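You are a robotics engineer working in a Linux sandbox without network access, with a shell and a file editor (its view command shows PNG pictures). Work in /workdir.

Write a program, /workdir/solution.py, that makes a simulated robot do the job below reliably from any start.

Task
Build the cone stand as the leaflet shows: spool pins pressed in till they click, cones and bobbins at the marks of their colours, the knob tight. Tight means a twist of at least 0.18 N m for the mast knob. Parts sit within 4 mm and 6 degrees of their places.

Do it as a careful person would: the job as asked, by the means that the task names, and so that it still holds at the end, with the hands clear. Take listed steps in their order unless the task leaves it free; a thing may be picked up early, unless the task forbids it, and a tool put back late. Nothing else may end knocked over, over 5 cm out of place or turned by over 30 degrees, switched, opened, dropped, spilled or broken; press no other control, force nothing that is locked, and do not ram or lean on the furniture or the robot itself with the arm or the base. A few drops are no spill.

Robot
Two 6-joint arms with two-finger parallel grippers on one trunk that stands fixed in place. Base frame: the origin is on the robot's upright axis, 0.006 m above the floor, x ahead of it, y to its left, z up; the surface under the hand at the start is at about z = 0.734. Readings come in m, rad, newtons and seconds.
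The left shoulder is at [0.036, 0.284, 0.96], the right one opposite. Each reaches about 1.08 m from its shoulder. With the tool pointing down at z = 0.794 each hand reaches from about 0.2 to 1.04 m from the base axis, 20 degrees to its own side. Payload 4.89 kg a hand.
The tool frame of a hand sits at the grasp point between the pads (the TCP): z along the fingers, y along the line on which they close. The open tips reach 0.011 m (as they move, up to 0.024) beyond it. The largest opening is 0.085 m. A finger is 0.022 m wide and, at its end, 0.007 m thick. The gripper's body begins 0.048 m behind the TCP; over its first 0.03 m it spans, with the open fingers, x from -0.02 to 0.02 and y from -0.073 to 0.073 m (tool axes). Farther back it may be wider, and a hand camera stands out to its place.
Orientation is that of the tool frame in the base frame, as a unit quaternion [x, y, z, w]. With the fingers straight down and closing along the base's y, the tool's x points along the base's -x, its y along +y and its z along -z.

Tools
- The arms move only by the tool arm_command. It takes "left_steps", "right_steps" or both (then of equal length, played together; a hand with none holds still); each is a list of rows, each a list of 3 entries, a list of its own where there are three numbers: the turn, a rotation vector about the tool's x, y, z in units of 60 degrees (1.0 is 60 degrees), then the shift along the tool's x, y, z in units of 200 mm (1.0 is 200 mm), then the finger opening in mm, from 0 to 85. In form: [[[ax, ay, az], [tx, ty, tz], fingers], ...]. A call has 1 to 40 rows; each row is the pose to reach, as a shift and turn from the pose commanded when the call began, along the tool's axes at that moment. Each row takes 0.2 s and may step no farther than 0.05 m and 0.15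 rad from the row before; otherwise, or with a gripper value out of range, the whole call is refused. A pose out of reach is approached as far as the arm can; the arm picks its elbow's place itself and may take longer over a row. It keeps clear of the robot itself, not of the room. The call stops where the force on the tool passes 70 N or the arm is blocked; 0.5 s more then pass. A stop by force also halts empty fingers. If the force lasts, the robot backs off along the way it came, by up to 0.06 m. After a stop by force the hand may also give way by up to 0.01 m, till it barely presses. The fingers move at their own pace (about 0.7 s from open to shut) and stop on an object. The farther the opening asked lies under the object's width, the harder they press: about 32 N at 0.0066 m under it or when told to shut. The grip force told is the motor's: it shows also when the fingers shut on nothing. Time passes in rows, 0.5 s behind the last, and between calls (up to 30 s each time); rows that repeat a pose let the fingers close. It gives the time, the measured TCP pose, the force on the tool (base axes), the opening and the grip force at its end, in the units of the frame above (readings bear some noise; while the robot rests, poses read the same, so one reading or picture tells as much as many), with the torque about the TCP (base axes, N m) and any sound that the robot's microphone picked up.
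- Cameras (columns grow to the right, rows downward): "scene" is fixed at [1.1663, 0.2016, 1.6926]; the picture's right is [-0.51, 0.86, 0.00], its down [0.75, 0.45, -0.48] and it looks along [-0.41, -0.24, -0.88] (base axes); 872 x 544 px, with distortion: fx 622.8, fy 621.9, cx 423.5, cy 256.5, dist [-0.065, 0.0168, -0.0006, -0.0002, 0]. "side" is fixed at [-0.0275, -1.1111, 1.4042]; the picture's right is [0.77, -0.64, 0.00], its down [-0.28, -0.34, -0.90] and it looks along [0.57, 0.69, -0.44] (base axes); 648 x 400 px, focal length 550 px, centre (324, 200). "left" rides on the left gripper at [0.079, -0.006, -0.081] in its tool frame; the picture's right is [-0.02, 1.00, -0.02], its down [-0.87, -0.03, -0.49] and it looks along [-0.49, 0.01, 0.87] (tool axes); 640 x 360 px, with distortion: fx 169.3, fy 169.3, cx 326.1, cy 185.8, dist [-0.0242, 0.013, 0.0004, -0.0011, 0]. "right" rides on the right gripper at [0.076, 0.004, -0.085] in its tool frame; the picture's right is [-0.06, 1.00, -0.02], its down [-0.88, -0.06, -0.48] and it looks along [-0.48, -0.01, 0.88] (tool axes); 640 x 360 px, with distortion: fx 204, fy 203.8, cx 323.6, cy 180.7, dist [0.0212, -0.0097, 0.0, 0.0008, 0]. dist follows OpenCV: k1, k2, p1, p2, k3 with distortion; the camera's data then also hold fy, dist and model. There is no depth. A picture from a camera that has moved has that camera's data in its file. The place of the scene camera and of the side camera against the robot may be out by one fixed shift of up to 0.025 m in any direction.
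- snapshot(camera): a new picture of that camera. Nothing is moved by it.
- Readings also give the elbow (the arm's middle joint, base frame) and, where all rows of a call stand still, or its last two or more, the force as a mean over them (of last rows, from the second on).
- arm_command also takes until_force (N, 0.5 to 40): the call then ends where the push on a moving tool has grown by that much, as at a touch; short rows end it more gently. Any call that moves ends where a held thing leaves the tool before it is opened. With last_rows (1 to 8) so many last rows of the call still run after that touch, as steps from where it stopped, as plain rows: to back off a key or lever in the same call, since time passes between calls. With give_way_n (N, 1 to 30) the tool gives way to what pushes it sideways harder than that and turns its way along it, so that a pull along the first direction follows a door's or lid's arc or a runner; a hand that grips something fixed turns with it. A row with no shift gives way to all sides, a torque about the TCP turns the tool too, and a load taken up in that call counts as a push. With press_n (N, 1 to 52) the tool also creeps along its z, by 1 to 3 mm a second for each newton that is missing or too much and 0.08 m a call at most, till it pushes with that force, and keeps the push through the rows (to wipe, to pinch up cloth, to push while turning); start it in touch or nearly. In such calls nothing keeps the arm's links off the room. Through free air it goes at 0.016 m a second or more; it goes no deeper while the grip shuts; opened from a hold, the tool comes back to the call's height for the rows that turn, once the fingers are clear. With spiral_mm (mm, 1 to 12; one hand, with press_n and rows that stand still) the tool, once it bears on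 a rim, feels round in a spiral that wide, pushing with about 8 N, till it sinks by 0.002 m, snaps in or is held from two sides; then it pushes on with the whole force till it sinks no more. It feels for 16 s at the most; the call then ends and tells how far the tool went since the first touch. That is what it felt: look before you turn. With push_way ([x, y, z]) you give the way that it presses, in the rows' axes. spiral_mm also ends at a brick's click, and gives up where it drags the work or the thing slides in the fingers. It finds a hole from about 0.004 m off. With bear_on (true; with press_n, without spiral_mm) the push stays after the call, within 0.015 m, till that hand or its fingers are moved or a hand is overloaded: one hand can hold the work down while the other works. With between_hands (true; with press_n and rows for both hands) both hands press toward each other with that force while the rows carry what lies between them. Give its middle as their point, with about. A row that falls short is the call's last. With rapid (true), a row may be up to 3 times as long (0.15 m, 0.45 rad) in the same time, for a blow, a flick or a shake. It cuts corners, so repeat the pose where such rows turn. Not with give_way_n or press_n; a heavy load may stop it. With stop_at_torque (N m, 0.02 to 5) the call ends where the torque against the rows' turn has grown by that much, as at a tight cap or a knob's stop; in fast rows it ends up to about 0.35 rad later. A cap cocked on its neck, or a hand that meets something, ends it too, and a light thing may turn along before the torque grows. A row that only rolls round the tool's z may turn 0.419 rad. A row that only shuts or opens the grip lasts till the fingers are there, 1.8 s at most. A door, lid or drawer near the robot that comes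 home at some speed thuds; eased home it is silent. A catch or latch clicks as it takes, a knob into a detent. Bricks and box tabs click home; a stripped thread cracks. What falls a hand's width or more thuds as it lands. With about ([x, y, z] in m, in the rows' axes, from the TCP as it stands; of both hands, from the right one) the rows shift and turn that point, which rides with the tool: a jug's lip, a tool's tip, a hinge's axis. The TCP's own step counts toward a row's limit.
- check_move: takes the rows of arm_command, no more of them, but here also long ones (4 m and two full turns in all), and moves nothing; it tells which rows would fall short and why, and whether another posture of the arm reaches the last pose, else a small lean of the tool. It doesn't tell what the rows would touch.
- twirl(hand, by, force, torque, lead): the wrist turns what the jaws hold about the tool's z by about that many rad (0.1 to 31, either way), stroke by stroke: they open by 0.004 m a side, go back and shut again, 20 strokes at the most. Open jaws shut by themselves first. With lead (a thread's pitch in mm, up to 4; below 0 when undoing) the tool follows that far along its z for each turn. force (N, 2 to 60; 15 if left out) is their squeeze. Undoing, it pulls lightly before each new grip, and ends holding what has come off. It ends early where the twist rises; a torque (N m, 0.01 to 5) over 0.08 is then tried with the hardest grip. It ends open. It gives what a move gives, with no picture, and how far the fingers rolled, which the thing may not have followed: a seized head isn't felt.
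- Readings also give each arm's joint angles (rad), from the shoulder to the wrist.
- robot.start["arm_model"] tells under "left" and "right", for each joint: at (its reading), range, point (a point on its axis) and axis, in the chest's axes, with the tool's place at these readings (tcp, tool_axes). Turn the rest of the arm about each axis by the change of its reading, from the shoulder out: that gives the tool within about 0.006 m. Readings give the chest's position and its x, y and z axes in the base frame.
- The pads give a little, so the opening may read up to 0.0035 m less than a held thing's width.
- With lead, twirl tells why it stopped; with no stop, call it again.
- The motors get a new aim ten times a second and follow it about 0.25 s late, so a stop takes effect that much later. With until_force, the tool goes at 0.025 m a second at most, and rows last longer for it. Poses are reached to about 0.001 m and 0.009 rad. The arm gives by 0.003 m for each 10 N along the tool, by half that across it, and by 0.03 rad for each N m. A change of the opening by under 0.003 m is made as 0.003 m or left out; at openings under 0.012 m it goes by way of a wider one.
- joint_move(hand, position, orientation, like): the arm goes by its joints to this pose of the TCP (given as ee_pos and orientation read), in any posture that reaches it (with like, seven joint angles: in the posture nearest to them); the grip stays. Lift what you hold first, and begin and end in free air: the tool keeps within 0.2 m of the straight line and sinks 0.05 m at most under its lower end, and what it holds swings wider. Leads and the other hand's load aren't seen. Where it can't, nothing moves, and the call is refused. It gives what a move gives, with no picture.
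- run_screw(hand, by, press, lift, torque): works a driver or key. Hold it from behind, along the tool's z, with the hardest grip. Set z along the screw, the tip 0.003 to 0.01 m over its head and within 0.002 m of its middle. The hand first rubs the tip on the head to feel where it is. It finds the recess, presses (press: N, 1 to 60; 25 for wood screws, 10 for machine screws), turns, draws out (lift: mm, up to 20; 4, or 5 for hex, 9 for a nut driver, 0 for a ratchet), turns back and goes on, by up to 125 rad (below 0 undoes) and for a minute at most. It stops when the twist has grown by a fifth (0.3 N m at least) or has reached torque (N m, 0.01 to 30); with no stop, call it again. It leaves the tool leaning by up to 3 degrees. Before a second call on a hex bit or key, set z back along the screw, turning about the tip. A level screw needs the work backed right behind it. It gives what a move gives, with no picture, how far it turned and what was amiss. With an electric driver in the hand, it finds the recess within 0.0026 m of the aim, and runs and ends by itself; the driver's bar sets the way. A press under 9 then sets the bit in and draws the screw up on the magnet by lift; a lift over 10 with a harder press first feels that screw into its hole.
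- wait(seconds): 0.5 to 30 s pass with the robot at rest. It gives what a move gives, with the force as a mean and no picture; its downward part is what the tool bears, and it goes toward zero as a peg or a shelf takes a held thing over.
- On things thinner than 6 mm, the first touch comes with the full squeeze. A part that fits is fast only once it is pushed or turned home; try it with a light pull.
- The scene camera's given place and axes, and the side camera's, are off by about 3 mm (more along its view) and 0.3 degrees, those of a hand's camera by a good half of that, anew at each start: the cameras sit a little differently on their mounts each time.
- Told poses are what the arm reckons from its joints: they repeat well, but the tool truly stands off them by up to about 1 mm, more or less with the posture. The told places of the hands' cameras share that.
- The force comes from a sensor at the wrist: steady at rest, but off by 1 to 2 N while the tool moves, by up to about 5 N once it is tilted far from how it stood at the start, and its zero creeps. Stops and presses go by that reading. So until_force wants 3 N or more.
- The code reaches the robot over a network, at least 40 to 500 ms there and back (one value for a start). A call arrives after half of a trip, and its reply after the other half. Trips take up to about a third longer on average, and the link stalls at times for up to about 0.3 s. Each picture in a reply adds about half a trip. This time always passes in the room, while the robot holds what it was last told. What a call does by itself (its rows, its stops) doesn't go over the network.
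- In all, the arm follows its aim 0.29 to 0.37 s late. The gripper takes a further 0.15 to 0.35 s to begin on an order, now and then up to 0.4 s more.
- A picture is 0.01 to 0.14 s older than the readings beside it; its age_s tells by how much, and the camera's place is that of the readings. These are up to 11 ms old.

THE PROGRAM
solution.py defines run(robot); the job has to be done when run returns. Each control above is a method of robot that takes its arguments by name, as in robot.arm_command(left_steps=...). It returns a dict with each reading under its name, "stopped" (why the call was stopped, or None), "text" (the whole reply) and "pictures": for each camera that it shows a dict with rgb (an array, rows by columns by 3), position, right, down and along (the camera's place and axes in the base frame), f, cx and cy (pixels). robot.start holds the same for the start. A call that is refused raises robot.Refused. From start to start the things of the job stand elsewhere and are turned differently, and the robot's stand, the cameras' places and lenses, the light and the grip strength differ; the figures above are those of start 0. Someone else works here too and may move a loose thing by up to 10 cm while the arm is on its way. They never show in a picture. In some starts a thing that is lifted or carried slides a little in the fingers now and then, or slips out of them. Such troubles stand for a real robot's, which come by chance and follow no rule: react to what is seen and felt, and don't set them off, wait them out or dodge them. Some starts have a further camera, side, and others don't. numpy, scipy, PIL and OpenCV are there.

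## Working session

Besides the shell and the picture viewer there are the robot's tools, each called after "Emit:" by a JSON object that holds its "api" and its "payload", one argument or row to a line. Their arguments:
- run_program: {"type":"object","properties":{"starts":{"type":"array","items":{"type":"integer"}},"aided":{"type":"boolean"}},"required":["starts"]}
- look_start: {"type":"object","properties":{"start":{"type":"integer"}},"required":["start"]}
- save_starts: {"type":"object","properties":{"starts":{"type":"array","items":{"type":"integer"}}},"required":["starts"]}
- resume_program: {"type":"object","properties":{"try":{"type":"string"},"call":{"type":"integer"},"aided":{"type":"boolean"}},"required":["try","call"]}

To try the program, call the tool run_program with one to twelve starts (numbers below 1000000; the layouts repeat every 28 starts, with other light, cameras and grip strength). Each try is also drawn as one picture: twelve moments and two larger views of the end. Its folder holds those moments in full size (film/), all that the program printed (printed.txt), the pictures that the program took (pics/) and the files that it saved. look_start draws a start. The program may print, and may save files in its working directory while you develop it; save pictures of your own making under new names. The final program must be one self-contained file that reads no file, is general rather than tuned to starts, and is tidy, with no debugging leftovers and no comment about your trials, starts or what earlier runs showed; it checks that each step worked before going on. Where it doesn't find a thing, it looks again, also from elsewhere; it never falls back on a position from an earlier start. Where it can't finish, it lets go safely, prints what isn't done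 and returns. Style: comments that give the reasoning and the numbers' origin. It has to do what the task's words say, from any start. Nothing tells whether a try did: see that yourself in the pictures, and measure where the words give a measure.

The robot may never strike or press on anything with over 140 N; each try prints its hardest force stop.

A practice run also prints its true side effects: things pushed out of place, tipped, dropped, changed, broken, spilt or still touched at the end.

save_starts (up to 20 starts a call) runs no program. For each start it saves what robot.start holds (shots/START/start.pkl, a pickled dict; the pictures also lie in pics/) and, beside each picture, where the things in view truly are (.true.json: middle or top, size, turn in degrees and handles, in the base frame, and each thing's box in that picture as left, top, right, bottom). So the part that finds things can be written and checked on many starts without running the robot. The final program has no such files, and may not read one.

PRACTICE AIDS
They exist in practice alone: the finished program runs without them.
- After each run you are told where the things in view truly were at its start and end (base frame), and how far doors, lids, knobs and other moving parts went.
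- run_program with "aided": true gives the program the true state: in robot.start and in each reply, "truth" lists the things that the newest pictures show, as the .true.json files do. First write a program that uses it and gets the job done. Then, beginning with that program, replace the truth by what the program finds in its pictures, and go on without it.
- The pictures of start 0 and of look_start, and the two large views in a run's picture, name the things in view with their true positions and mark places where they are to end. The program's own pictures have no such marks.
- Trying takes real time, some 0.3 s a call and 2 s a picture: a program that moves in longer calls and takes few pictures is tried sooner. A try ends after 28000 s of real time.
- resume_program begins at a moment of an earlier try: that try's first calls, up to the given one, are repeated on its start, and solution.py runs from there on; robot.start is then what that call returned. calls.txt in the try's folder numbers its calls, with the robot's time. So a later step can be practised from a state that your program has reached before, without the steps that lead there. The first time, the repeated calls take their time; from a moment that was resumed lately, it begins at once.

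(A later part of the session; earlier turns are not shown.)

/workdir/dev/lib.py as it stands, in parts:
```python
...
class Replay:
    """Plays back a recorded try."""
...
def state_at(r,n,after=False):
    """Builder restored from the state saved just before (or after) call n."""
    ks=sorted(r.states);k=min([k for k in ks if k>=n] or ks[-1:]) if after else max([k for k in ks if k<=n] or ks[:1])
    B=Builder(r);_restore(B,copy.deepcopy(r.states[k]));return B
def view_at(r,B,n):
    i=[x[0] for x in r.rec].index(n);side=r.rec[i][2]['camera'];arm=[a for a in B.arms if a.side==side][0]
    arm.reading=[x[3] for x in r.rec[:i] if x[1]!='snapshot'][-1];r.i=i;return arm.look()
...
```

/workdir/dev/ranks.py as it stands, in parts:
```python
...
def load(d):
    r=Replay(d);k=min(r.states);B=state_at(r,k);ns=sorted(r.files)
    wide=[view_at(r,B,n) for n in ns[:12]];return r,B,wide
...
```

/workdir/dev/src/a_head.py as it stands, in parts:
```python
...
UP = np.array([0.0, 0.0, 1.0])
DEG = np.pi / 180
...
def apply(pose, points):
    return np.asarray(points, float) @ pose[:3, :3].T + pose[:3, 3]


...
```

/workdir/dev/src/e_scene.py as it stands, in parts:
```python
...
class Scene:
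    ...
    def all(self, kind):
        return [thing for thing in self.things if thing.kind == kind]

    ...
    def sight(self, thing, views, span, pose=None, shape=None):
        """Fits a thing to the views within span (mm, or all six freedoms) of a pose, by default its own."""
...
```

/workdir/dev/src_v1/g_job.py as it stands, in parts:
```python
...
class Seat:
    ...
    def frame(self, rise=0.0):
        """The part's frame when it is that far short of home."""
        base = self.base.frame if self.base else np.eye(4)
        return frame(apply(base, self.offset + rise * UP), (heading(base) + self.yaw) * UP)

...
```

```bash
cd /workdir && sed -n 215,322p dev/src/e_scene.py; cat dev/c044.py; cat dev/x_257.py; grep -v refresh runs/045_start257/log.txt | cut -c1-200 | head -90
```

```text
            for pose in sweep.candidates(WORK_AREA, foot_shape(scale), None, frame(z * UP), np.arange(90) * 4 * DEG, 3):
                match = fit(nominal, lambda values, _: nudged(pose, values[:4]) @ zoom(scale + values[4]),
                            (3, 3, 5, 0.03, 0.025), views, play=self.play)
                found.append((match.score * min(match.share / 2, 1), nudged(pose, match.values[:4]), scale + match.values[4]))
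        score, pose, self.scale = max(found, key=lambda entry: entry[0])
        if score < GONE:
            raise Setback("the foot is not to be seen")
        self.table = pose[2, 3]
        self.foot = Thing("foot", None, shapes_of("foot", self.scale)[0])
        self.foot.frame, self.foot.lost = pose, False
        self.things = [self.foot]

    def take_stock(self, inventory, views):
        self.things += [Thing(kind, colour, shapes_of(kind, self.scale)[0]) for kind, colour in inventory]
        self.find_lost(views, [], everywhere=True)

    def widen(self):
        """A wall stands some 190 mm beyond the table's left end, and so at least that far beyond what is on it."""
        corners = np.vstack([apply(thing.frame, thing.shape.corners) for thing in self.known(self.all("carton"))])
        self.fence = max(self.fence, corners[:, 1].max() + 170)

    def remember(self, views):
        """Keeps views of the whole table, against which a fallen part stands out later."""
        self.earlier_views = views
        for thing in self.things:
            thing.former = thing.frame

    def find_lost(self, views, earlier, everywhere):
        """Gives each lost thing the best place in these views that no known thing takes up."""
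        sweep = Sweep(views)
        for thing in self.things:
            if not thing.lost:
                continue
            area = self.area_for(thing, everywhere)
            # A place that another thing has taken is hidden by it.
            guesses = [seen for seen in self.standing_guesses(thing, views, sweep, area) if seen.share > 0.6]
            # At first sight a part is looked for on another face only if no upright one is left.
            if thing.kind in ENTRIES and (thing.local is not None or not guesses):
                guesses += self.fallen_guesses(thing, views, sweep.since(earlier), area)
                if thing.kind == "bar":
                    guesses = list(self.rolled_guesses(thing, views, guesses))
            guesses = [seen for seen in guesses if not self.counted(thing.kind, seen)]
            merits = [seen.merit - self.doubt(seen.shape, seen.frame) - self.staleness(thing, seen, earlier) for seen in guesses]
            # A doubtful place will do in the last resort.
            if max(merits, default=0) > (GONE if everywhere else FOUND):
                seen = guesses[np.argmax(merits)]
                unmoved = thing.local is not None and norm((seen.frame - thing.frame)[:3, 3]) < 3
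                thing.shape, thing.lost, thing.alarms = seen.shape, False, (thing.alarms + 1) * unmoved
                thing.attach(seen.parent, seen.frame)

    def counted(self, kind, seen):
        """Whether a sighting is of a part that is known already, such as a pin that stands a little askew."""
        middle = apply(seen.frame, seen.shape.height / 2 * UP)
        return any(other.kind == kind and norm((other.middle - middle)[:2]) < 8 for other in self.known())

    def staleness(self, thing, seen, earlier):
        """What a part's sighting loses in merit because its edges were there before it, on something else."""
        if not earlier or thing.kind not in ENTRIES or norm((seen.frame - thing.former)[:2, 3]) < 8:
            return 0
        here, there = (self.sight(thing, earlier, 0.5, pose).merit for pose in (seen.frame, thing.former))
        # If it stood out here more than at its supposed place, it has been here all along.
        overlooked = upright(seen.frame) and thing.kind not in POSTS and there < FOUND + 0.05 < here
        return 0 if overlooked else max(here - 0.15, 0)

    def area_for(self, thing, everywhere):
        rack, = self.all("rack")
        if thing.local is None and thing.kind == "mast" and not rack.lost:
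            return apply(rack.frame, self.scale * np.array(RACK_MAST))[:2] + np.array([[-70.0], [70.0]])
        if thing.local is None or everywhere:
            return WORK_AREA + BACKDROP * (thing.kind in ("leaflet", "carton"))
        # A co-worker moves things by up to 100 mm.
        return thing.middle[:2] + (130 + max(thing.shape.radius, thing.shape.height)) * np.array([[-1], [1]])

    def candidates(self, thing, views, sweep, area, shape, rest, period, count=12):
        """Rough frames at which a shape may rest in a given way. A step of yaw moves its far end by 7 mm."""
        yaws = np.arange(-period / 2 * DEG, period / 2 * DEG, min(7 / extent(shape, rest), 0.3))
        blockers = self.blockers(thing)
        for pose in sweep.candidates(area, shape, thing.colour, rest, yaws, count):
            # A search round a place near the table's edge also takes in the floor, whose lines resemble the long parts.
            if (apply(pose, shape.height / 2 * UP)[:2] < WORK_AREA[0] - 1).any():
                continue
            overlap = buried(apply(pose, shape.surface[::3]), blockers, 3).mean()
            if (overlap < 0.1 or thing.kind == "carton") and likeness(shape, pose, thing.colour, views, blockers) > 0.06:
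                yield pose

    def standing_guesses(self, thing, views, sweep, area):
        """The sightings of a thing in the rack, at its last place, or as it may stand at the start."""
        rack, = self.all("rack")
        for slot in {"pin": RACK_PINS, "mast": [RACK_MAST]}.get(thing.kind, []) if not rack.lost else []:
            pose = rack.frame @ frame(self.scale * np.array(slot))
            if thing.local is None or norm((pose - thing.frame)[:2, 3]) < 8:
                # Bright metal hardly shows against the rack. A pin is taken to be in its hole till the
                # fingers miss it; the mast, which may also stand beside its socket, has to show faintly.
                seen = self.sight(thing, views, 0.7, pose)
                if thing.kind == "pin" or seen.merit > GONE:
                    yield seen._replace(merit=max(seen.merit + 0.2, FOUND + 0.05), parent=rack)
        if thing.local is not None and not thing.airborne:
            yield from convincing([self.sight(thing, views, 3)], 0.6)
        # A lone pin is too like the pegs and corners about it; it is only found by what has changed.
        for shape in shapes_of(thing.kind, self.scale) if thing.kind != "pin" else []:
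            for lift, pitch, spin in STANDING.get(thing.kind, [(0, 0, 0)]):
                # The leaflet faces the robot.
                period = 360 if pitch else {**PERIODS, "leaflet": 90, "mast": 1}.get(thing.kind, 1)
                rest = resting(shape, self.table + lift, pitch, spin)
                # A white holder in the shade is hardly lighter than the table, and may rank far down in the sweep.
                poses = self.candidates(thing, views, sweep, area, shape, rest, period, 80 if thing.kind == "holder" else 12)
                yield from convincing(self.sight(thing, views, 3, pose, shape) for pose in poses)

import warnings;warnings.simplefilter('ignore')
exec(open('/workdir/dev/lib.py').read())
for run,calls in (('044_start257',(214,231,239)),('038_start240',range(173,178)),('038_start241',range(173,178)),('038_start256',range(173,178))):
    if 'refused' not in open(f'/workdir/runs/{run}/log.txt').read(): continue
    R=pickle.load(open(f'/workdir/runs/{run}/rec.pkl','rb'))
    class X: start=R['start'] if run[1]=='3' else PicBot('039_start257').start
    B=Builder(X);last=None
    for n,name,kw,o in R['rec']:
        if name=='snapshot': continue
        if n in calls:
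            arm=B.arms['right_steps' in kw];rows=kw[arm.side+'_steps'];T=told_tool(last,arm.side)
            f=lambda p:'%s %s'%(p[:3].round(),(p[3:]/DEG).round(1))
            aim=[tool_pose(T@frame(200*np.array(r[1]),np.array(r[0])*60*DEG)) for r in rows[-2:]]
            print(run,n,len(rows),'from',f(tool_pose(T)),'aims',*map(f,aim),'got',f(tool_pose(told_tool(o,arm.side))),o['text'][:60])
        last=o

_R = pickle.load(open('/workdir/dev/resume.pkl', 'rb'))
_limb = Limb.__init__
Limb.__init__ = lambda s, start, side: _limb(s, _R['start'], side)
_sd = Builder.set_down
def _sd2(b, arm):
    _log('SETDOWN width', arm.width, arm.pose)
    if not b.scene.earlier_views:
        former = arm.held.former; b.scene.remember(b.overview(0)); arm.held.former = former
    _log('TRUTH', [(u['centre'], u['foot_top_z'], u['yaw'], u['tilt']) for u in b.arms[0].robot.snapshot(camera='scene')['truth'] if 'guide mast' in u['name']], _terr(arm.held))
    return _sd(b, arm)
Builder.set_down = _sd2
def _build(b):
    now = b.arms[0].reading; _restore(b, _R['state'])
    for a in b.arms: a.reading = now
    arm, part, grip = b.arms[1], b.scene.all('mast')[0], Grip(*_R['grip']); _log('width', arm.width, grip.width, now['stopped'], arm.pose)
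    part.attach(arm, arm.frame @ inv(grip.frame)); arm.held, arm.grip = part, grip
    b.move = Move(0, arm, part, grip, _R['pose'], b.scene.seats[-1])
    b.keep_at(b.advance, 11)
Builder.build = _build
[0 0s] /workdir/runs/045_start257 2 True
[0 0s] width 5.3 9.601441862219895 None [878.17 -30.31 955.34  -1.9   -0.32]
[2 675s]   grip [-0.09 -0.06  0.  ] s0.32 sh0.53 [12.89 -0.14 -0.  ] s0.39 sh0.46 ERR [ 3.1 13.3 50.4] tilt 8
[3 676s]   cmd {'until_force': 5} l changed by as much as was asked; the comman  z 0.9525 F [-0.6, -0.2, 2.7] Tz -0.06 w 0.0053
[4 678s] SETBACK the mast met something 22 mm too early
[4 678s] SETDOWN width 5.3 [ 877.46  -31.   1006.04   -1.89   -0.31]
[32 722s] TRUTH [([0.599, -0.2, 0.916], [0.826, 1.007], -12.0, 16)] ERR [ 3.1 -0.6 -9.3] tilt 16
[35 738s]   cmd {'until_force': 5} -  z 0.8301 F [-1.1, 0.4, 2.2] Tz -0.08 w 0.0053
[36 740s]   cmd {'until_force': 5} -  z 0.8166 F [-1.1, 0.0, 2.1] Tz -0.02 w 0.0053
[63 790s] things mast [13.6  0.4 -0.2] tilt 90; cpu 83
[89 859s] AUDIT foo 73/4.3 mas 58/7.4 con 84/6.7 con 84/6.7 con 82/6.9 con 84/6.9 con 78/7.3 con 79/7.3 con 81/8.2 con 82/8.2 bar 68/6.2 hol 59/1.0 hol 59/1.1 hol 51/1.5 hol 46/1.8 kno 95/8.7 bob 69/5
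[89 859s] MOVE left mast cost 5.2 yaw 6 lean 0 grip [ -0.  20. 134.] -> None [672. 190. 747.] cpu 111
[94 898s]   cmd {'until_force': 7} -  z 0.7696 F [0.7, -0.1, -0.6] Tz 0.0 w 0.0319
[96 901s]   picked w 17.0 of 17.3 merit 0.61 ERR [ 12.9   0.7 -33.2] tilt 90
[99 907s]   grip [-0.25  0.06 -0.  ] s0.42 sh0.72 [-0.69  0.07  0.  ] s0.42 sh0.72 ERR [ -0.1 -13.7  -0.8] tilt 90
[100 911s]   cmd {'until_force': 5} l changed by as much as was asked; the comman  z 0.7691 F [0.4, 0.3, 0.0] Tz 0.0 w 0.017
[100 911s]   THREAD mast calls 1 gap -0.3
[102 914s] MOVE left mast cost 1.2 yaw -90 lean -48 grip [ -0.  21. 159.] -> foot [879. -27. 755.] cpu 114
[105 924s]   cmd {'until_force': 7} -  z 0.7676 F [0.3, 0.2, 0.5] Tz 0.03 w 0.0316
[107 926s]   picked w 17.0 of 17.3 merit 0.53 ERR [ -0.4 -14.5 -33.2] tilt 90
[110 934s]   grip [ 0.3  -0.05  0.  ] s0.37 sh0.90 [ 3.42 -0.09 -0.  ] s0.43 sh0.91 ERR [ 0.3 -1.2 14.6] tilt 180
[111 938s]   cmd {'until_force': 5} l changed by as much as was asked; the comman  z 0.9363 F [3.0, -0.9, 3.3] Tz 0.0 w 0.017
[112 941s]   cmd {'until_force': 5} l changed by as much as was asked; the comman  z 0.9364 F [3.1, -1.4, 2.8] Tz 0.03 w 0.017
[113 944s]   cmd {'until_force': 5} l changed by as much as was asked; the comman  z 0.9313 F [2.8, -0.7, 3.3] Tz -0.01 w 0.017
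[114 947s]   cmd {'until_force': 5} l changed by as much as was asked; the comman  z 0.9312 F [2.8, -0.8, 3.4] Tz -0.01 w 0.017
[115 949s]   cmd {'until_force': 5} l changed by as much as was asked; the comman  z 0.9312 F [2.6, -0.6, 3.7] Tz -0.01 w 0.017
[116 952s]   cmd {'until_force': 5} l changed by as much as was asked; the comman  z 0.9309 F [3.0, -1.1, 3.1] Tz 0.03 w 0.017
[117 954s]   cmd {'until_force': 5} l changed by as much as was asked; the comman  z 0.9311 F [2.9, -1.2, 3.3] Tz -0.01 w 0.017
[118 957s]   cmd {'until_force': 5} l changed by as much as was asked; the comman  z 0.931 F [2.6, -0.6, 2.8] Tz -0.02 w 0.017
[119 960s]   cmd {'until_force': 5} l changed by as much as was asked; the comman  z 0.9314 F [2.7, -1.0, 3.1] Tz 0.01 w 0.017
[120 962s]   cmd {'until_force': 5} l changed by as much as was asked; the comman  z 0.9312 F [3.0, -1.1, 2.9] Tz 0.0 w 0.017
[121 965s]   cmd {'until_force': 5} l changed by as much as was asked; the comman  z 0.9312 F [2.3, -0.8, 3.3] Tz 0.01 w 0.017
[122 967s]   cmd {'until_force': 5} l changed by as much as was asked; the comman  z 0.9312 F [2.2, -0.7, 3.5] Tz 0.0 w 0.017
[123 970s]   cmd {'until_force': 5} l changed by as much as was asked; the comman  z 0.9313 F [2.8, -1.1, 3.2] Tz -0.01 w 0.017
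[124 972s]   cmd {'until_force': 5} l changed by as much as was asked; the comman  z 0.9314 F [2.5, -0.7, 3.4] Tz -0.03 w 0.017
[125 975s]   cmd {'until_force': 5} l changed by as much as was asked; the comman  z 0.9313 F [2.6, -0.8, 3.2] Tz 0.0 w 0.017
[126 977s]   cmd {'until_force': 5} l changed by as much as was asked; the comman  z 0.9314 F [2.8, -0.5, 3.1] Tz 0.01 w 0.017
[127 980s]   cmd {'until_force': 5} l changed by as much as was asked; the comman  z 0.9315 F [2.6, -0.8, 3.2] Tz -0.04 w 0.017
[128 982s]   cmd {'until_force': 5} l changed by as much as was asked; the comman  z 0.9314 F [3.1, -0.3, 3.1] Tz 0.0 w 0.017
[129 985s]   cmd {'until_force': 5} l changed by as much as was asked; the comman  z 0.9314 F [2.6, -1.0, 3.6] Tz -0.02 w 0.017
[130 988s]   cmd {'until_force': 5} l changed by as much as was asked; the comman  z 0.9314 F [2.5, -0.9, 3.4] Tz 0.03 w 0.017
[131 990s]   cmd {'until_force': 5} l changed by as much as was asked; the comman  z 0.9315 F [2.5, -1.3, 3.1] Tz 0.01 w 0.017
[132 993s]   cmd {'until_force': 5} l changed by as much as was asked; the comman  z 0.9317 F [2.6, -1.0, 3.2] Tz 0.02 w 0.017
[133 995s]   cmd {'until_force': 5} l changed by as much as was asked; the comman  z 0.9317 F [2.5, -1.0, 3.5] Tz 0.01 w 0.017
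[134 998s]   cmd {'until_force': 5} l changed by as much as was asked; the comman  z 0.9314 F [2.6, -0.7, 3.0] Tz -0.01 w 0.017
[135 1000s]   cmd {'until_force': 5} l changed by as much as was asked; the comman  z 0.9317 F [2.3, -1.0, 3.3] Tz -0.02 w 0.017
[136 1003s]   cmd {'until_force': 5} l changed by as much as was asked; the comman  z 0.9317 F [3.1, -1.1, 3.4] Tz -0.01 w 0.017
[137 1005s]   cmd {'until_force': 5} l changed by as much as was asked; the comman  z 0.9317 F [2.6, -1.0, 3.5] Tz 0.02 w 0.017
[138 1008s]   cmd {'until_force': 5} l changed by as much as was asked; the comman  z 0.9318 F [2.6, -0.8, 3.3] Tz 0.0 w 0.017
[139 1010s]   cmd {'until_force': 5} l changed by as much as was asked; the comman  z 0.9319 F [2.5, -1.1, 3.1] Tz -0.03 w 0.017
[140 1013s]   cmd {'until_force': 5} l changed by as much as was asked; the comman  z 0.9317 F [2.1, -0.8, 3.2] Tz 0.02 w 0.017
[141 1015s]   cmd {'until_force': 5} l changed by as much as was asked; the comman  z 0.9319 F [3.1, -0.9, 3.3] Tz -0.05 w 0.017
[142 1018s]   cmd {'until_force': 5} l changed by as much as was asked; the comman  z 0.9319 F [2.5, -0.9, 3.5] Tz 0.02 w 0.017
[143 1020s]   cmd {'until_force': 5} l changed by as much as was asked; the comman  z 0.9317 F [2.4, -0.5, 3.2] Tz -0.02 w 0.017
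[144 1023s]   cmd {'until_force': 5} l changed by as much as was asked; the comman  z 0.9317 F [2.6, -0.6, 3.4] Tz 0.0 w 0.017
[145 1025s]   cmd {'until_force': 5} l changed by as much as was asked; the comman  z 0.9322 F [2.5, -1.5, 3.7] Tz 0.0 w 0.017
[146 1028s]   cmd {'until_force': 5} l changed by as much as was asked; the comman  z 0.9321 F [3.2, -0.4, 3.1] Tz 0.0 w 0.017
[147 1030s]   cmd {'until_force': 5} l changed by as much as was asked; the comman  z 0.9322 F [2.5, -1.3, 3.6] Tz -0.02 w 0.017
[148 1033s]   cmd {'until_force': 5} l changed by as much as was asked; the comman  z 0.9324 F [2.6, -0.4, 3.7] Tz 0.0 w 0.017
[149 1035s]   cmd {'until_force': 5} l changed by as much as was asked; the comman  z 0.9324 F [2.5, -1.3, 3.5] Tz -0.02 w 0.017
[150 1038s]   cmd {'until_force': 5} l changed by as much as was asked; the comman  z 0.9327 F [2.9, -1.0, 3.2] Tz 0.01 w 0.017
[151 1040s]   cmd {'until_force': 5} l changed by as much as was asked; the comman  z 0.9325 F [2.2, -0.6, 3.2] Tz -0.03 w 0.017
[152 1042s]   cmd {'until_force': 5} l changed by as much as was asked; the comman  z 0.9325 F [2.5, -0.9, 3.4] Tz 0.02 w 0.017
[153 1045s]   cmd {'until_force': 5} l changed by as much as was asked; the comman  z 0.9327 F [2.6, -0.9, 3.5] Tz -0.01 w 0.017
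[154 1047s]   cmd {'until_force': 5} l changed by as much as was asked; the comman  z 0.9328 F [2.8, -1.0, 3.8] Tz 0.02 w 0.017
[155 1050s]   cmd {'until_force': 5} l changed by as much as was asked; the comman  z 0.9327 F [2.2, -0.7, 3.5] Tz 0.0 w 0.017
[156 1052s]   cmd {'until_force': 5} l changed by as much as was asked; the comman  z 0.9327 F [2.4, -0.8, 2.9] Tz 0.02 w 0.017
[157 1054s]   cmd {'until_force': 5} l changed by as much as was asked; the comman  z 0.933 F [2.1, -1.5, 3.4] Tz -0.02 w 0.017
[158 1056s] SETBACK the mast does not get home; it ends 17 mm above its seat
[160 1057s]   grip [ 0.5 -0.4  0. ] s0.30 sh0.90 [-9.45 -0.35 -0.  ] s0.40 sh0.87 ERR [-0.6 -0.3 16.3] tilt 179
[161 1061s]   cmd {'until_force': 5} l changed by as much as was asked; the comman  z 0.9382 F [2.7, -0.8, 3.6] Tz 0.02 w 0.017
[162 1064s]   cmd {'until_force': 5} l changed by as much as was asked; the comman  z 0.938 F [2.5, -0.9, 3.0] Tz 0.03 w 0.017
[163 1066s]   cmd {'until_force': 5} l changed by as much as was asked; the comman  z 0.9385 F [2.4, -0.5, 3.6] Tz -0.01 w 0.017
[164 1069s]   cmd {'until_force': 5} l changed by as much as was asked; the comman  z 0.9381 F [2.6, -0.4, 3.3] Tz -0.02 w 0.017
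[165 1072s]   cmd {'until_force': 5} l changed by as much as was asked; the comman  z 0.9383 F [2.7, -1.0, 3.6] Tz 0.01 w 0.017
[166 1074s]   cmd {'until_force': 5} l changed by as much as was asked; the comman  z 0.9382 F [2.6, -1.1, 3.1] Tz 0.02 w 0.017
[167 1076s]   cmd {'until_force': 5} l changed by as much as was asked; the comman  z 0.9382 F [2.3, -0.5, 3.4] Tz -0.03 w 0.017
[168 1079s]   cmd {'until_force': 5} l changed by as much as was asked; the comman  z 0.9381 F [2.7, -1.0, 3.8] Tz 0.02 w 0.017
[169 1082s]   cmd {'until_force': 5} l changed by as much as was asked; the comman  z 0.9381 F [2.7, -0.9, 3.4] Tz 0.02 w 0.017
[170 1084s]   cmd {'until_force': 5} l changed by as much as was asked; the comman  z 0.938 F [2.4, -0.4, 3.4] Tz 0.0 w 0.017
[171 1087s]   cmd {'until_force': 5} l changed by as much as was asked; the comman  z 0.9382 F [3.0, -0.8, 3.6] Tz 0.01 w 0.017
[172 1089s]   cmd {'until_force': 5} l changed by as much as was asked; the comman  z 0.9382 F [2.7, -0.5, 3.8] Tz -0.02 w 0.017
[173 1092s]   cmd {'until_force': 5} l changed by as much as was asked; the comman  z 0.9379 F [2.5, -0.6, 3.9] Tz -0.02 w 0.017
[174 1094s]   cmd {'until_force': 5} l changed by as much as was asked; the comman  z 0.9382 F [2.8, -0.6, 4.0] Tz 0.0 w 0.017
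[175 1097s]   cmd {'until_force': 5} l changed by as much as was asked; the comman  z 0.9381 F [2.9, -0.5, 3.7] Tz -0.04 w 0.017
[176 1099s]   cmd {'until_force': 5} l changed by as much as was asked; the comman  z 0.9381 F [2.9, -0.4, 3.0] Tz -0.02 w 0.017
[177 1102s]   cmd {'until_force': 5} l changed by as much as was asked; the comman  z 0.9381 F [2.7, -0.7, 3.5] Tz 0.02 w 0.017
[178 1104s]   cmd {'until_force': 5} l changed by as much as was asked; the comman  z 0.938 F [2.5, -0.7, 3.6] Tz 0.02 w 0.017
[179 1107s]   cmd {'until_force': 5} l changed by as much as was asked; the comman  z 0.938 F [2.6, -0.8, 3.4] Tz 0.0 w 0.017
[180 1110s]   cmd {'until_force': 5} l changed by as much as was asked; the comman  z 0.9382 F [3.2, -1.2, 3.2] Tz 0.03 w 0.017
```

```bash
cd /workdir && cat dev/lib.py | head -150; grep -n "def mast_shape" -A25 dev/src/b_shapes.py; grep -n "FALLEN\|PERIODS" dev/src/*.py
```

```text
import sys,glob,pickle,time
sys.path.insert(0,'/workdir/dev')
for _f in sorted(glob.glob('/workdir/dev/src/*.py')): exec(compile(open(_f).read(),_f,'exec'))
from mont import mont
np.set_printoptions(precision=2,suppress=True,linewidth=170)
def rawview(p,side=None):
    C=np.eye(4);C[:3,:3]=Rotation.from_matrix(np.array([p['right'],p['down'],p['along']]).T).as_matrix();C[:3,3]=np.array(p['position'])*1e3
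    return View(p,C,side)
def overlay(v,items,size=None,gamma=.7,pad=12,blockers=()):
    U=[Trace(sh,lambda x,vv:T,np.zeros(1),v,blockers).pixels for sh,T in items]
    im=(255*(v.rgb[:,:,::-1]/255)**gamma).astype(np.uint8);A=np.vstack(U) if U else np.zeros((0,2))
    if size and len(A): lo=A.min(0)-pad;hi=A.max(0)+pad;k=min(np.array(size)/(hi-lo));lo=(lo+hi)/2-np.array(size)/2/k
    else: lo=np.zeros(2);k=size[0]/v.size[0] if size else 1;size=size or tuple(v.size)
    im=cv2.warpAffine(im,np.array([[k,0,-k*lo[0]],[0,k,-k*lo[1]]]),tuple(int(a) for a in size),flags=cv2.INTER_CUBIC)
    for u in (A-lo)*k:
        x,y=int(round(u[0])),int(round(u[1]))
        if k>1.5: cv2.circle(im,(x,y),1,(0,255,255),-1)
        elif 0<=x<size[0] and 0<=y<size[1]: im[y,x]=(0,0,255)
    return im
def old(s,tags=('survey',)):
    P=pickle.load(open(f'/workdir/runs/006_start{s}/pics.pkl','rb'));V=[];T=[]
    for tag,cam,p,o,tr in P:
        if tag in tags and cam!='scene':
            V.append(View(p,told_camera(p),cam,[x.moved(told_tool(o,cam)) for x in finger_solids(o[cam+'_gripper_width']*1e3)]))
        if tag=='survey':
            for t in tr:
                if not any(u['name']==t['name'] and norm(np.array(u['centre'])-t['centre'])<.003 for u in T): T.append(t)
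    return V,T
NAMES=dict(foot='foot',bar='bar',pin='pin',holder='holder',cone='thread cone',mast='mast',bobbin='bobbin')
def terr(t,T):
    d=[norm(t.middle[:2]-1e3*np.array(u['centre'][:2])) for u in T if NAMES.get(t.kind,'?') in u['name']]
    return min(d) if d else -1
def report(S,V,T):
    out=[]
    for t in S.things:
        if t.lost: out.append(f'{t}:LOST');continue
        b=S.blockers(t);sc=fit(t.shape,lambda x,v:nudged(t.frame,x),(.01,.01),V,b,0).score if len(t.shape.lines) else 0
        out.append('%s %d/%d:%.0f'%(t.kind[:3],sc*100,100*likeness(t.shape,t.frame,t.colour,V,b),terr(t,T)))
    return ' '.join(out).replace('/100','').replace(':-1','')
import os,re
class Done(BaseException): pass
class Replay:
    """Plays back a recorded try."""
    class Refused(Exception): pass
    def __init__(s,d):
        s.d=d=glob.glob(f'/workdir/runs/{d}')[0];R=pickle.load(open(d+'/rec.pkl','rb'));s.start=R['start'];s.rec=R['rec'];s.states=R['states'];s.i=0
        files=[f for f in sorted(glob.glob(d+'/pics/*.png'),key=lambda f:int(os.path.basename(f).split('_')[0])) if not os.path.basename(f).startswith('000')]
        s.files=dict(zip([r[0] for r in s.rec if r[1]=='snapshot'],files))
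    def reply(s,i):
        n,name,kw,o=s.rec[i]
        if name=='snapshot':
            o={**o,'pictures':{c:{**p,'rgb':cv2.imread(s.files[n])[:,:,::-1].copy()} for c,p in o['pictures'].items()}}
        return o
    def __getattr__(s,name):
        def call(**kw):
            if s.i>=len(s.rec): raise Done()
            if name=='snapshot':
                while s.i<len(s.rec) and s.rec[s.i][1]!=name: s.i+=1
                if s.i>=len(s.rec): raise Done()
            elif s.rec[s.i][1]=='snapshot':
                j=s.i
                while s.rec[j][1]=='snapshot': j-=1
                return s.reply(j)
            s.i+=1;return s.reply(s.i-1)
        return call
_w=open('/workdir/dev/wrap.py').read();exec(_w[_w.index('def _state'):_w.index('_STATES = {}')])
def state_at(r,n,after=False):
    """Builder restored from the state saved just before (or after) call n."""
    ks=sorted(r.states);k=min([k for k in ks if k>=n] or ks[-1:]) if after else max([k for k in ks if k<=n] or ks[:1])
    B=Builder(r);_restore(B,copy.deepcopy(r.states[k]));return B
def view_at(r,B,n):
    i=[x[0] for x in r.rec].index(n);side=r.rec[i][2]['camera'];arm=[a for a in B.arms if a.side==side][0]
    arm.reading=[x[3] for x in r.rec[:i] if x[1]!='snapshot'][-1];r.i=i;return arm.look()
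def grid(ims,c,out='/workdir/v/m.png'):
    ims=list(ims)
    while len(ims)%c: ims.append(0*ims[0])
    cv2.imwrite(out,np.vstack([np.hstack(ims[i:i+c]) for i in range(0,len(ims),c)]))
def first_truth(r,upto=30):
    T=[]
    for n,name,kw,o in r.rec[:upto]:
        for t in o.get('truth') or []:
            if not any(u['name']==t['name'] and norm(np.array(u['centre'])-t['centre'])<.003 for u in T): T.append(t)
    return T
def drop_cases(pattern):
    """(run, call of the slip, kind, truth or None, extra overview calls, close calls)"""
    out=[]
    for d in sorted(glob.glob('/workdir/runs/'+pattern)):
        d=os.path.basename(d);L=open(f'/workdir/runs/{d}/log.txt').read();r=Replay(d)
        for m in re.finditer(r'\[(\d+) \d+s\] SETBACK the (.*) slipped.*\n(.*)',L):
            n=int(m[1]);kind=m[2].split()[-1];ns=[k for k in r.files if k>n];extra=ns[:12] if 'EXTRA' in m[3] else [];close=ns[len(extra):len(extra)+3]
            k=max(k for k in r.states if k<n);sel=lambda i:[u for u in r.rec[i][3].get('truth') or [] if NAMES.get(kind,'?') in u['name']]
            new=[u for u in sel(close[0]-1) if all(norm(np.array(u['centre'])-w['centre'])>.0015 for w in sel(k-1))] if close else []
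            later=[u for u in sel(close[-1]-1)] if new else []
            drift=min(norm(np.array(u['centre'])-new[0]['centre']) for u in later)*1e3 if new else 0
            out.append(dict(run=d,n=n,name=m[2],kind=kind,truth=new[0] if new else None,extra=extra,close=close,state=k,drift=drift))
    return out
def drop_scene(c):
    """Builder as it was right after the slip."""
    r=Replay(c['run']);B=state_at(r,c['state']);S=B.scene;kw,o=r.rec[c['n']-1][2:];sd='left' if 'left_steps' in kw else 'right'
    g=[x[3] for x in r.rec[c['state']:c['n']] if x[1]!='snapshot' and x[3][sd+'_grasp_force']>10][0]
    part=min([t for t in S.loose() if str(t)==c['name']],key=lambda t:norm(t.middle[:2]-1e3*np.array(g[sd+'_ee_pos'][:2])))
    part.former=part.frame
    part.attach(None,told_tool(o,sd)@inv(told_tool(g,sd))@part.frame);part.airborne=part.lost=True
    S.earlier_views=[view_at(r,B,n) for n in sorted(r.files)[:12]]
    return r,B,part
import json
class PicBot:
    """Stands in for the robot of a try that has only its pictures: moves are ideal, pictures come in order."""
    class Refused(Exception): pass
    def __init__(s,run):
        s.d='/workdir/runs/'+run;s.start=pickle.load(open('/workdir/shots/%s/start.pkl'%run.split('start')[1],'rb'));s.now={k:v for k,v in s.start.items() if k!='pictures'};s.now['stopped']=None
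        s.files={int(os.path.basename(f).split('_')[0]):f for f in glob.glob(s.d+'/pics/*.png')};s.files.pop(0,0);s.n=0
    def put(s,side,T): s.now={**s.now,side+'_ee_pos':list(T[:3,3]/1e3),side+'_orientation':list(Rotation.from_matrix(T[:3,:3]).as_quat())}
    def arm_command(s,**kw):
        side='left' if 'left_steps' in kw else 'right';row=kw[side+'_steps'][-1]
        s.put(side,told_tool(s.now,side)@frame(200*np.array(row[1]),np.array(row[0])*60*DEG));s.now[side+'_gripper_width']=row[2]/1e3;return s.now
    def view(s,B,n,width=85):
        f=s.files[n];s.n=n;p=json.load(open(f[:-4]+'.json'));p['rgb']=cv2.imread(f)[:,:,::-1].copy();arm=B.arms['right' in f]
        T=told_camera(p)@inv(arm.mount)@arm.pad_error
        return View(p,told_camera(p)@arm.camera_error,arm.side,[x.moved(T) for x in finger_solids(width)],T)
    def views(s,B,a,b): return [s.view(B,n) for n in sorted(s.files) if a<=n<=b]
    def builder(s):
        B=Builder(s);f=s.d+'/survey.pkl'
        if os.path.exists(f): _restore(B,pickle.load(open(f,'rb')));return B
        look=Arm.look;Arm.look=lambda a,wide=False:s.view(B,min(n for n in s.files if n>s.n))
        B.survey();Arm.look=look;pickle.dump(_state(B),open(f,'wb'));return B
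def seat_all(B,kinds):
    S=B.scene
    for kind in kinds:
        for seat in B.seats_for(kind):
            part=[t for t in S.loose() if seat.takes(t)][0];S.seats.append(seat);seat.fill(part);seat.clinch()
def all_surveys():
    runs={}
    for d in sorted(os.listdir('/workdir/runs')):
        k=int(d[:3])
        if k>=13 and k not in (21,27,28,29,30) and (os.path.exists(f'/workdir/runs/{d}/rec.pkl') or os.path.exists('/workdir/shots/'+d.split('start')[1])): runs[d.split('start')[1]]=d
    return sorted(runs.values())
def first_views(run):
    if os.path.exists(f'/workdir/runs/{run}/rec.pkl'):
        r=Replay(run);B=Builder(r);return B,[view_at(r,B,n) for n in sorted(r.files)[:12]]
    r=PicBot(run);B=Builder(r);return B,[r.view(B,n) for n in sorted(r.files)[:12]]
def with_foot(run):
    B,V=first_views(run);S=B.scene;f=f'/workdir/runs/{run}/foot.pkl'
    if not os.path.exists(f): S.find_foot(V);pickle.dump((S.scale,S.foot.frame),open(f,'wb'))
    S.scale,P=pickle.load(open(f,'rb'));S.table=P[2,3];S.foot=Thing('foot',None,shapes_of('foot',S.scale)[0]);S.foot.frame,S.foot.lost=P,False;S.things=[S.foot]
    return S,V
184:def mast_shape(scale):
185-    mast = Shape(scale, 4).block(9, 5, 0, MAST_SHOULDER)
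186-    mast.spacing = 1.5
187-    return mast.block(6, 3.75, MAST_SHOULDER, 175.5).drum((2.6, 175.5), (2.6, 190)).ring(2.3, 190)
188-
189-
190-def rack_shape(scale):
191-    rack = Shape(scale, 5).block(82.5, 25, 0, 24.5, (22.5, 0)).block(22.5, 25, 0, 4, (-82.5, 0))
192-    rack.block(14.6, 10.8, 4, 29, RACK_MAST)
193-    rack.mark(oblong(17, 19, 4, RACK_MAST), paint=0.5)
194-    return rack.mark(*[oblong(x, 16, 24.5, (22.5, 0)) for x in (15, 45, 75)], paint=1)
195-
196-
197-def cradle_shape(scale, upturned):
198-    plate, ridge = ((10, 14), (0, 10)) if upturned else ((0, 4), (4, 14))
199-    cradle = Shape(scale, 5).block(90, 25, *plate).block(5, 25, *ridge, (-70, 0)).block(5, 25, *ridge, (70, 0))
200-    return cradle.mark(*[oblong(x, 16, plate[1]) for x in (15, 45, 84)], paint=1)
201-
202-
203-def leaflet_shape():
204-    """An A3 sheet (420 x 297) that leans back by 30 degrees on a strut; its lower part is in view.
205-
206-    The two dark pictures of its lowest row tell it from the table's long edges.
207-    """
208-    def face(columns, rows):
209-        return np.array([(0.5 * up, y, 2 + 0.868 * up) for y in columns for up in rows])
dev/src/e_scene.py:16:PERIODS = {"foot": 360, "rack": 360, "leaflet": 360, "bar": 180, "cradle": 180, "mast": 180}
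dev/src/e_scene.py:21:FALLEN = {"bobbin": [(90, 0)], "knob": [(90, 0)], "pin": [(90, 0)], "mast": [(90, 90), (90, 0)],
dev/src/e_scene.py:106:    return span, span, lift, turn if thing.kind in PERIODS or not upright(pose) else 1e-4, slope, slope
dev/src/e_scene.py:150:        askew = abs(wrap(heading(off), np.pi)) if self.kind in PERIODS else 0
dev/src/e_scene.py:317:                period = 360 if pitch else {**PERIODS, "leaflet": 90, "mast": 1}.get(thing.kind, 1)
dev/src/e_scene.py:334:        for angles, (lift, rise) in itertools.product([(0, 0), *FALLEN[thing.kind]],
dev/src/e_scene.py:339:                period = 360 if angles[0] % 180 or rise else PERIODS.get(thing.kind, 1)
dev/src/f_plan.py:180:    ways = itertools.product(FALLEN[kind], range(-72, 49, 8), lying_sites(kind)) if fallen else []
dev/src/f_plan.py:199:    spins = [frame(turn=spin * DEG * UP) for spin in range(0, 360, PERIODS.get(kind, 15))]
dev/src/g_job.py:52:        ways = [((0, 0), yaw) for yaw in range(0, PERIODS.get(part.kind, 1), 30) if standing]
dev/src/g_job.py:53:        ways += [(angles, yaw) for angles in FALLEN[part.kind] for yaw in range(90, 271, 45) if lying and angles[0] < 180]
```

```bash
cd /workdir && grep -n "def sight" -A22 dev/src/e_scene.py; grep -n "^def convincing" -A6 dev/src/e_scene.py; grep -n "def refresh" -A48 dev/src/g_job.py; grep -n "MAST_SHOULDER" dev/src/*.py | head -3; sed -n 8,14p runs/045_start257/log.txt | cut -c1-250; ls runs/045_start257/pics | head -40 | tr '\n' ' '
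```

```text
194:    def sight(self, thing, views, span, pose=None, shape=None):
195-        """Fits a thing to the views within span (mm, or all six freedoms) of a pose, by default its own."""
196-        pose, shape = thing.frame if pose is None else pose, shape or thing.shape
197-        blockers = self.blockers(thing)
198-        if not len(shape.lines):
199-            return Sighting(likeness(shape, pose, thing.colour, views, blockers), len(views), pose, shape)
200-        spread = freedom(thing, pose, span) if np.isscalar(span) else span
201-        match = fit(shape, lambda values, _: nudged(pose, values), spread, views, blockers,
202-                    play=self.play if len(views) > 1 else 0.05)
203-        refined = nudged(pose, match.values)
204-        alike = likeness(shape, refined, thing.colour, views, blockers)
205-        # The spots add a little to the edges' score. Without any likeness, as under a glare,
206-        # clear edges keep a thing from being missed, but are never enough to find it.
207-        merit = (match.score + 0.4 * min(alike, 0.5)) * np.clip(alike / 0.12, 0, 1)
208-        return Sighting(max(merit, min(match.score - 0.2, FOUND)), match.share, refined, shape)
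209-
210-    def find_foot(self, views):
211-        """Finds the foot, and from it the table's height and the kit's scale."""
212-        sweep, nominal, found = Sweep(views), foot_shape(1), []
213-        # The task gives the table at 734 mm, give or take 10, and sizes that differ by some percent.
214-        for scale, z in itertools.product((0.96, 1.04), (732, 744)):
215-            for pose in sweep.candidates(WORK_AREA, foot_shape(scale), None, frame(z * UP), np.arange(90) * 4 * DEG, 3):
216-                match = fit(nominal, lambda values, _: nudged(pose, values[:4]) @ zoom(scale + values[4]),
109:def convincing(sightings, share=1.0, merit=FOUND):
110-    """The sightings that pass these marks, with a little more merit the more views show them."""
111-    return [seen._replace(merit=seen.merit + 0.03 * min(seen.share, 4)) for seen in sightings
112-            if seen.merit > merit and seen.share > share]
113-
114-
115-class Seat:
dev/src/b_shapes.py:126:MAST_SHOULDER = 165
dev/src/b_shapes.py:185:    mast = Shape(scale, 4).block(9, 5, 0, MAST_SHOULDER)
dev/src/b_shapes.py:187:    return mast.block(6, 3.75, MAST_SHOULDER, 175.5).drum((2.6, 175.5), (2.6, 190)).ring(2.3, 190)
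[32 722s] TRUTH [([0.599, -0.2, 0.916], [0.826, 1.007], -12.0, 16)] ERR [ 3.1 -0.6 -9.3] tilt 16
[35 738s]   cmd {'until_force': 5} -  z 0.8301 F [-1.1, 0.4, 2.2] Tz -0.08 w 0.0053
[36 740s]   cmd {'until_force': 5} -  z 0.8166 F [-1.1, 0.0, 2.1] Tz -0.02 w 0.0053
[63 790s] things mast [13.6  0.4 -0.2] tilt 90; cpu 83
[89 859s] AUDIT foo 73/4.3 mas 58/7.4 con 84/6.7 con 84/6.7 con 82/6.9 con 84/6.9 con 78/7.3 con 79/7.3 con 81/8.2 con 82/8.2 bar 68/6.2 hol 59/1.0 hol 59/1.1 hol 51/1.5 hol 46/1.8 kno 95/8.7 bob 69/5.8 bob 78/5.3
[89 859s] MOVE left mast cost 5.2 yaw 6 lean 0 grip [ -0.  20. 134.] -> None [672. 190. 747.] cpu 111
[93 895s]   refresh mas 60/90/0.3 con 90/27/0.8 bar 81/50/0.7 cra 75/21/0.4 bob 97/30/0.2 foot ERR [-0.3 -0.6 -0.9] tilt 0
320_right.json 320_right.png 326_left.json 326_left.png 328_left.json 328_left.png 330_left.json 330_left.png 332_left.json 332_left.png 334_left.json 334_left.png 336_left.json 336_left.png 339_right.json 339_right.png 342_right.json 342_right.png 344_right.json 344_right.png 346_right.json 346_right.png 348_right.json 348_right.png 350_right.json 350_right.png 351_scene.json 351_scene.png 360_right.json 360_right.png 362_right.json 362_right.png 364_right.json 364_right.png 370_left.json 370_left.png 372_left.json 372_left.png 374_left.json 374_left.png 
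```

```bash
cd /workdir && grep -n "    def find_lost" -A45 dev/src/g_job.py; grep -n "    def inspect" -A40 dev/src/g_job.py;  cat > dev/c045.py <<'E'
import warnings;warnings.simplefilter('ignore')
exec(open('/workdir/dev/lib.py').read())
r=Replay('045_start257');R=pickle.load(open('/workdir/dev/resume.pkl','rb'));r.start=R['start']
print(sorted(r.states),sorted(r.files)[:40])
B=state_at(r,89);S=B.scene;m=S.all('mast')[0]
print(m.frame)
V=[view_at(r,B,n) for n in sorted(r.files) if 39<=n<=63];W=[view_at(r,B,n) for n in sorted(r.files) if 63<n<=93]
pickle.dump(0,open('/tmp/x','wb'))
for name,views in (('far',V),('near',W),('near3',W[:3])):
    mid=frame(m.shape.height/2*UP)
    for flip in (0,180):
        for slide in (-25,-14,0,14,25):
            P=m.frame@mid@frame(turn=(0,flip*DEG,0))@inv(mid)@frame(slide*UP)
            s=S.sight(m,views,3,P);print(name,len(views),flip,slide,'%.3f %.2f'%(s.merit,s.share),apply(s.frame,mid[:3,3]).round(1))
E
time python dev/c045.py
```

```text
348:    def find_lost(self):
349-        """Looks for lost things round their last places, then all over the table."""
350-        scene = self.scene
351-
352-        def missing():
353-            return [thing for thing in scene.things if thing.lost and thing.kind in (*ENTRIES, "foot")]
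354-
355-        for thing in scene.things:
356-            if thing.lost and thing.local is not None:
357-                place = np.r_[thing.middle[:2], scene.table] if thing.airborne else thing.middle
358-                arm = min(self.arms, key=lambda arm: norm(place - arm.shoulder) + norm(place - arm.pose[:3]))
359-                views = self.look_round(arm, place, ((0, -16), (70, 8), (-70, 8)), 290)
360-                # The nearest of the earlier pictures are taken again, so that what has changed stands out.
361-                nearest = sorted(scene.earlier_views, key=lambda view: norm(view.eye - place) + 1000 * ~view.sees(place[None])[0])
362-                earlier = [view for view in scene.earlier_views if view in nearest[:7] and thing.kind in ENTRIES]
363-                views += [self.look_from(self.arms[view.side == "right"], tool_pose(view.tool)) for view in earlier]
364-                scene.find_lost(views, earlier, everywhere=False)
365-        if missing():
366-            scene.find_lost(self.overview(next(self.search_yaws)), scene.earlier_views, everywhere=True)
367-        if missing():
368-            raise Setback(f"the {missing()[0]} is not to be seen")
369-        # What is only in the way goes on being avoided where it was last seen.
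370-        for thing in scene.things:
371-            if thing.lost and thing.local is not None:
372-                thing.lost, thing.alarms = False, thing.alarms + 1
373-
374-    def glance(self, arm):
375-        view = arm.look()
376-        self.scene.refresh(view)
377-        return view
378-
379-    def insist_on_known(self):
380-        for thing in self.scene.things:
381-            if thing.lost and thing.local is not None:
382-                raise Setback(f"the {thing} is not where it was")
383-
384-    # ------------------------------------------------------------ picking and placing
385-
386-    def grasp(self, move):
387-        """Looks at the part from just above it, lowers the fingers round it by feel and shuts them."""
388-        arm, part, grip, planned = move.arm, move.part, move.grip, move.part.frame
389-        rise = headroom(part.shape, planned, move.pose, grip)
390-        arm.opening = min(arm.opening, grip.opening)
391-        try:
392-            self.travel(arm, raised(move.pose, rise))
393-        except Jam:
341:    def inspect(self):
342-        """Checks the work so far in a new overview, and keeps it for later searches."""
343-        views = self.overview(0)
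344-        self.scene.audit(views)
345-        self.scene.remember(views)
346-        return True
347-
348-    def find_lost(self):
349-        """Looks for lost things round their last places, then all over the table."""
350-        scene = self.scene
351-
352-        def missing():
353-            return [thing for thing in scene.things if thing.lost and thing.kind in (*ENTRIES, "foot")]
354-
355-        for thing in scene.things:
356-            if thing.lost and thing.local is not None:
357-                place = np.r_[thing.middle[:2], scene.table] if thing.airborne else thing.middle
358-                arm = min(self.arms, key=lambda arm: norm(place - arm.shoulder) + norm(place - arm.pose[:3]))
359-                views = self.look_round(arm, place, ((0, -16), (70, 8), (-70, 8)), 290)
360-                # The nearest of the earlier pictures are taken again, so that what has changed stands out.
361-                nearest = sorted(scene.earlier_views, key=lambda view: norm(view.eye - place) + 1000 * ~view.sees(place[None])[0])
362-                earlier = [view for view in scene.earlier_views if view in nearest[:7] and thing.kind in ENTRIES]
363-                views += [self.look_from(self.arms[view.side == "right"], tool_pose(view.tool)) for view in earlier]
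364-                scene.find_lost(views, earlier, everywhere=False)
365-        if missing():
366-            scene.find_lost(self.overview(next(self.search_yaws)), scene.earlier_views, everywhere=True)
367-        if missing():
368-            raise Setback(f"the {missing()[0]} is not to be seen")
369-        # What is only in the way goes on being avoided where it was last seen.
370-        for thing in scene.things:
371-            if thing.lost and thing.local is not None:
372-                thing.lost, thing.alarms = False, thing.alarms + 1
373-
374-    def glance(self, arm):
375-        view = arm.look()
376-        self.scene.refresh(view)
377-        return view
378-
379-    def insist_on_known(self):
380-        for thing in self.scene.things:
381-            if thing.lost and thing.local is not None:
[89, 102, 260] [2, 8, 10, 12, 14, 16, 18, 21, 23, 25, 27, 29, 31, 32, 41, 43, 45, 50, 52, 54, 56, 58, 61, 63, 66, 68, 70, 72, 74, 76, 79, 81, 83, 85, 87, 89, 93, 99, 104, 110]
[[ -0.11  -0.     0.99 790.92]
 [  0.99   0.     0.11 223.73]
 [ -0.     1.     0.   746.77]
 [  0.     0.     0.     1.  ]]
far 10 0 -25 0.558 9.06 [860.1 231.1 746.7]
far 10 0 -14 0.577 9.07 [868.2 232.  746.7]
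far 10 0 0 0.578 9.08 [881.8 233.4 746.8]
far 10 0 14 0.564 9.04 [891.4 234.6 746.7]
far 10 0 25 0.528 9.02 [902.  235.7 746.7]
far 10 180 -25 0.413 9.11 [906.1 236.1 746.7]
far 10 180 -14 0.441 9.04 [894.1 234.8 746.7]
far 10 180 0 0.481 9.03 [880.6 233.4 746.7]
far 10 180 14 0.579 9.04 [867.8 232.  746.7]
far 10 180 25 0.498 9.07 [856.9 230.8 746.7]
near 13 0 -25 0.553 8.32 [859.  230.8 746.7]
near 13 0 -14 0.585 8.29 [869.4 232.  746.7]
near 13 0 0 0.576 8.31 [881.9 233.3 746.7]
near 13 0 14 0.570 8.25 [891.5 234.4 746.7]
near 13 0 25 0.514 8.26 [904.2 235.7 746.7]
near 13 180 -25 0.405 8.61 [902.5 235.6 746.7]
near 13 180 -14 0.421 8.54 [894.2 234.7 746.7]
near 13 180 0 0.479 8.36 [880.6 233.2 746.7]
near 13 180 14 0.574 8.27 [867.7 231.8 746.7]
near 13 180 25 0.505 8.27 [856.5 230.5 746.7]
near3 3 0 -25 0.617 2.67 [858.5 231.  746.8]
near3 3 0 -14 0.652 2.70 [869.6 232.2 746.8]
near3 3 0 0 0.644 2.73 [883.6 233.7 746.8]
near3 3 0 14 0.590 2.75 [892.7 234.7 746.8]
near3 3 0 25 0.550 2.79 [905.  236.  746.8]
near3 3 180 -25 0.471 2.66 [903.3 235.9 746.8]
near3 3 180 -14 0.516 2.57 [890.4 234.4 746.8]
near3 3 180 0 0.559 2.53 [880.2 233.3 746.8]
near3 3 180 14 0.645 2.50 [868.  232.  746.8]
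near3 3 180 25 0.624 2.46 [857.2 230.7 746.8]
real	0m4.839s
user	0m7.401s
sys	0m0.267s
```

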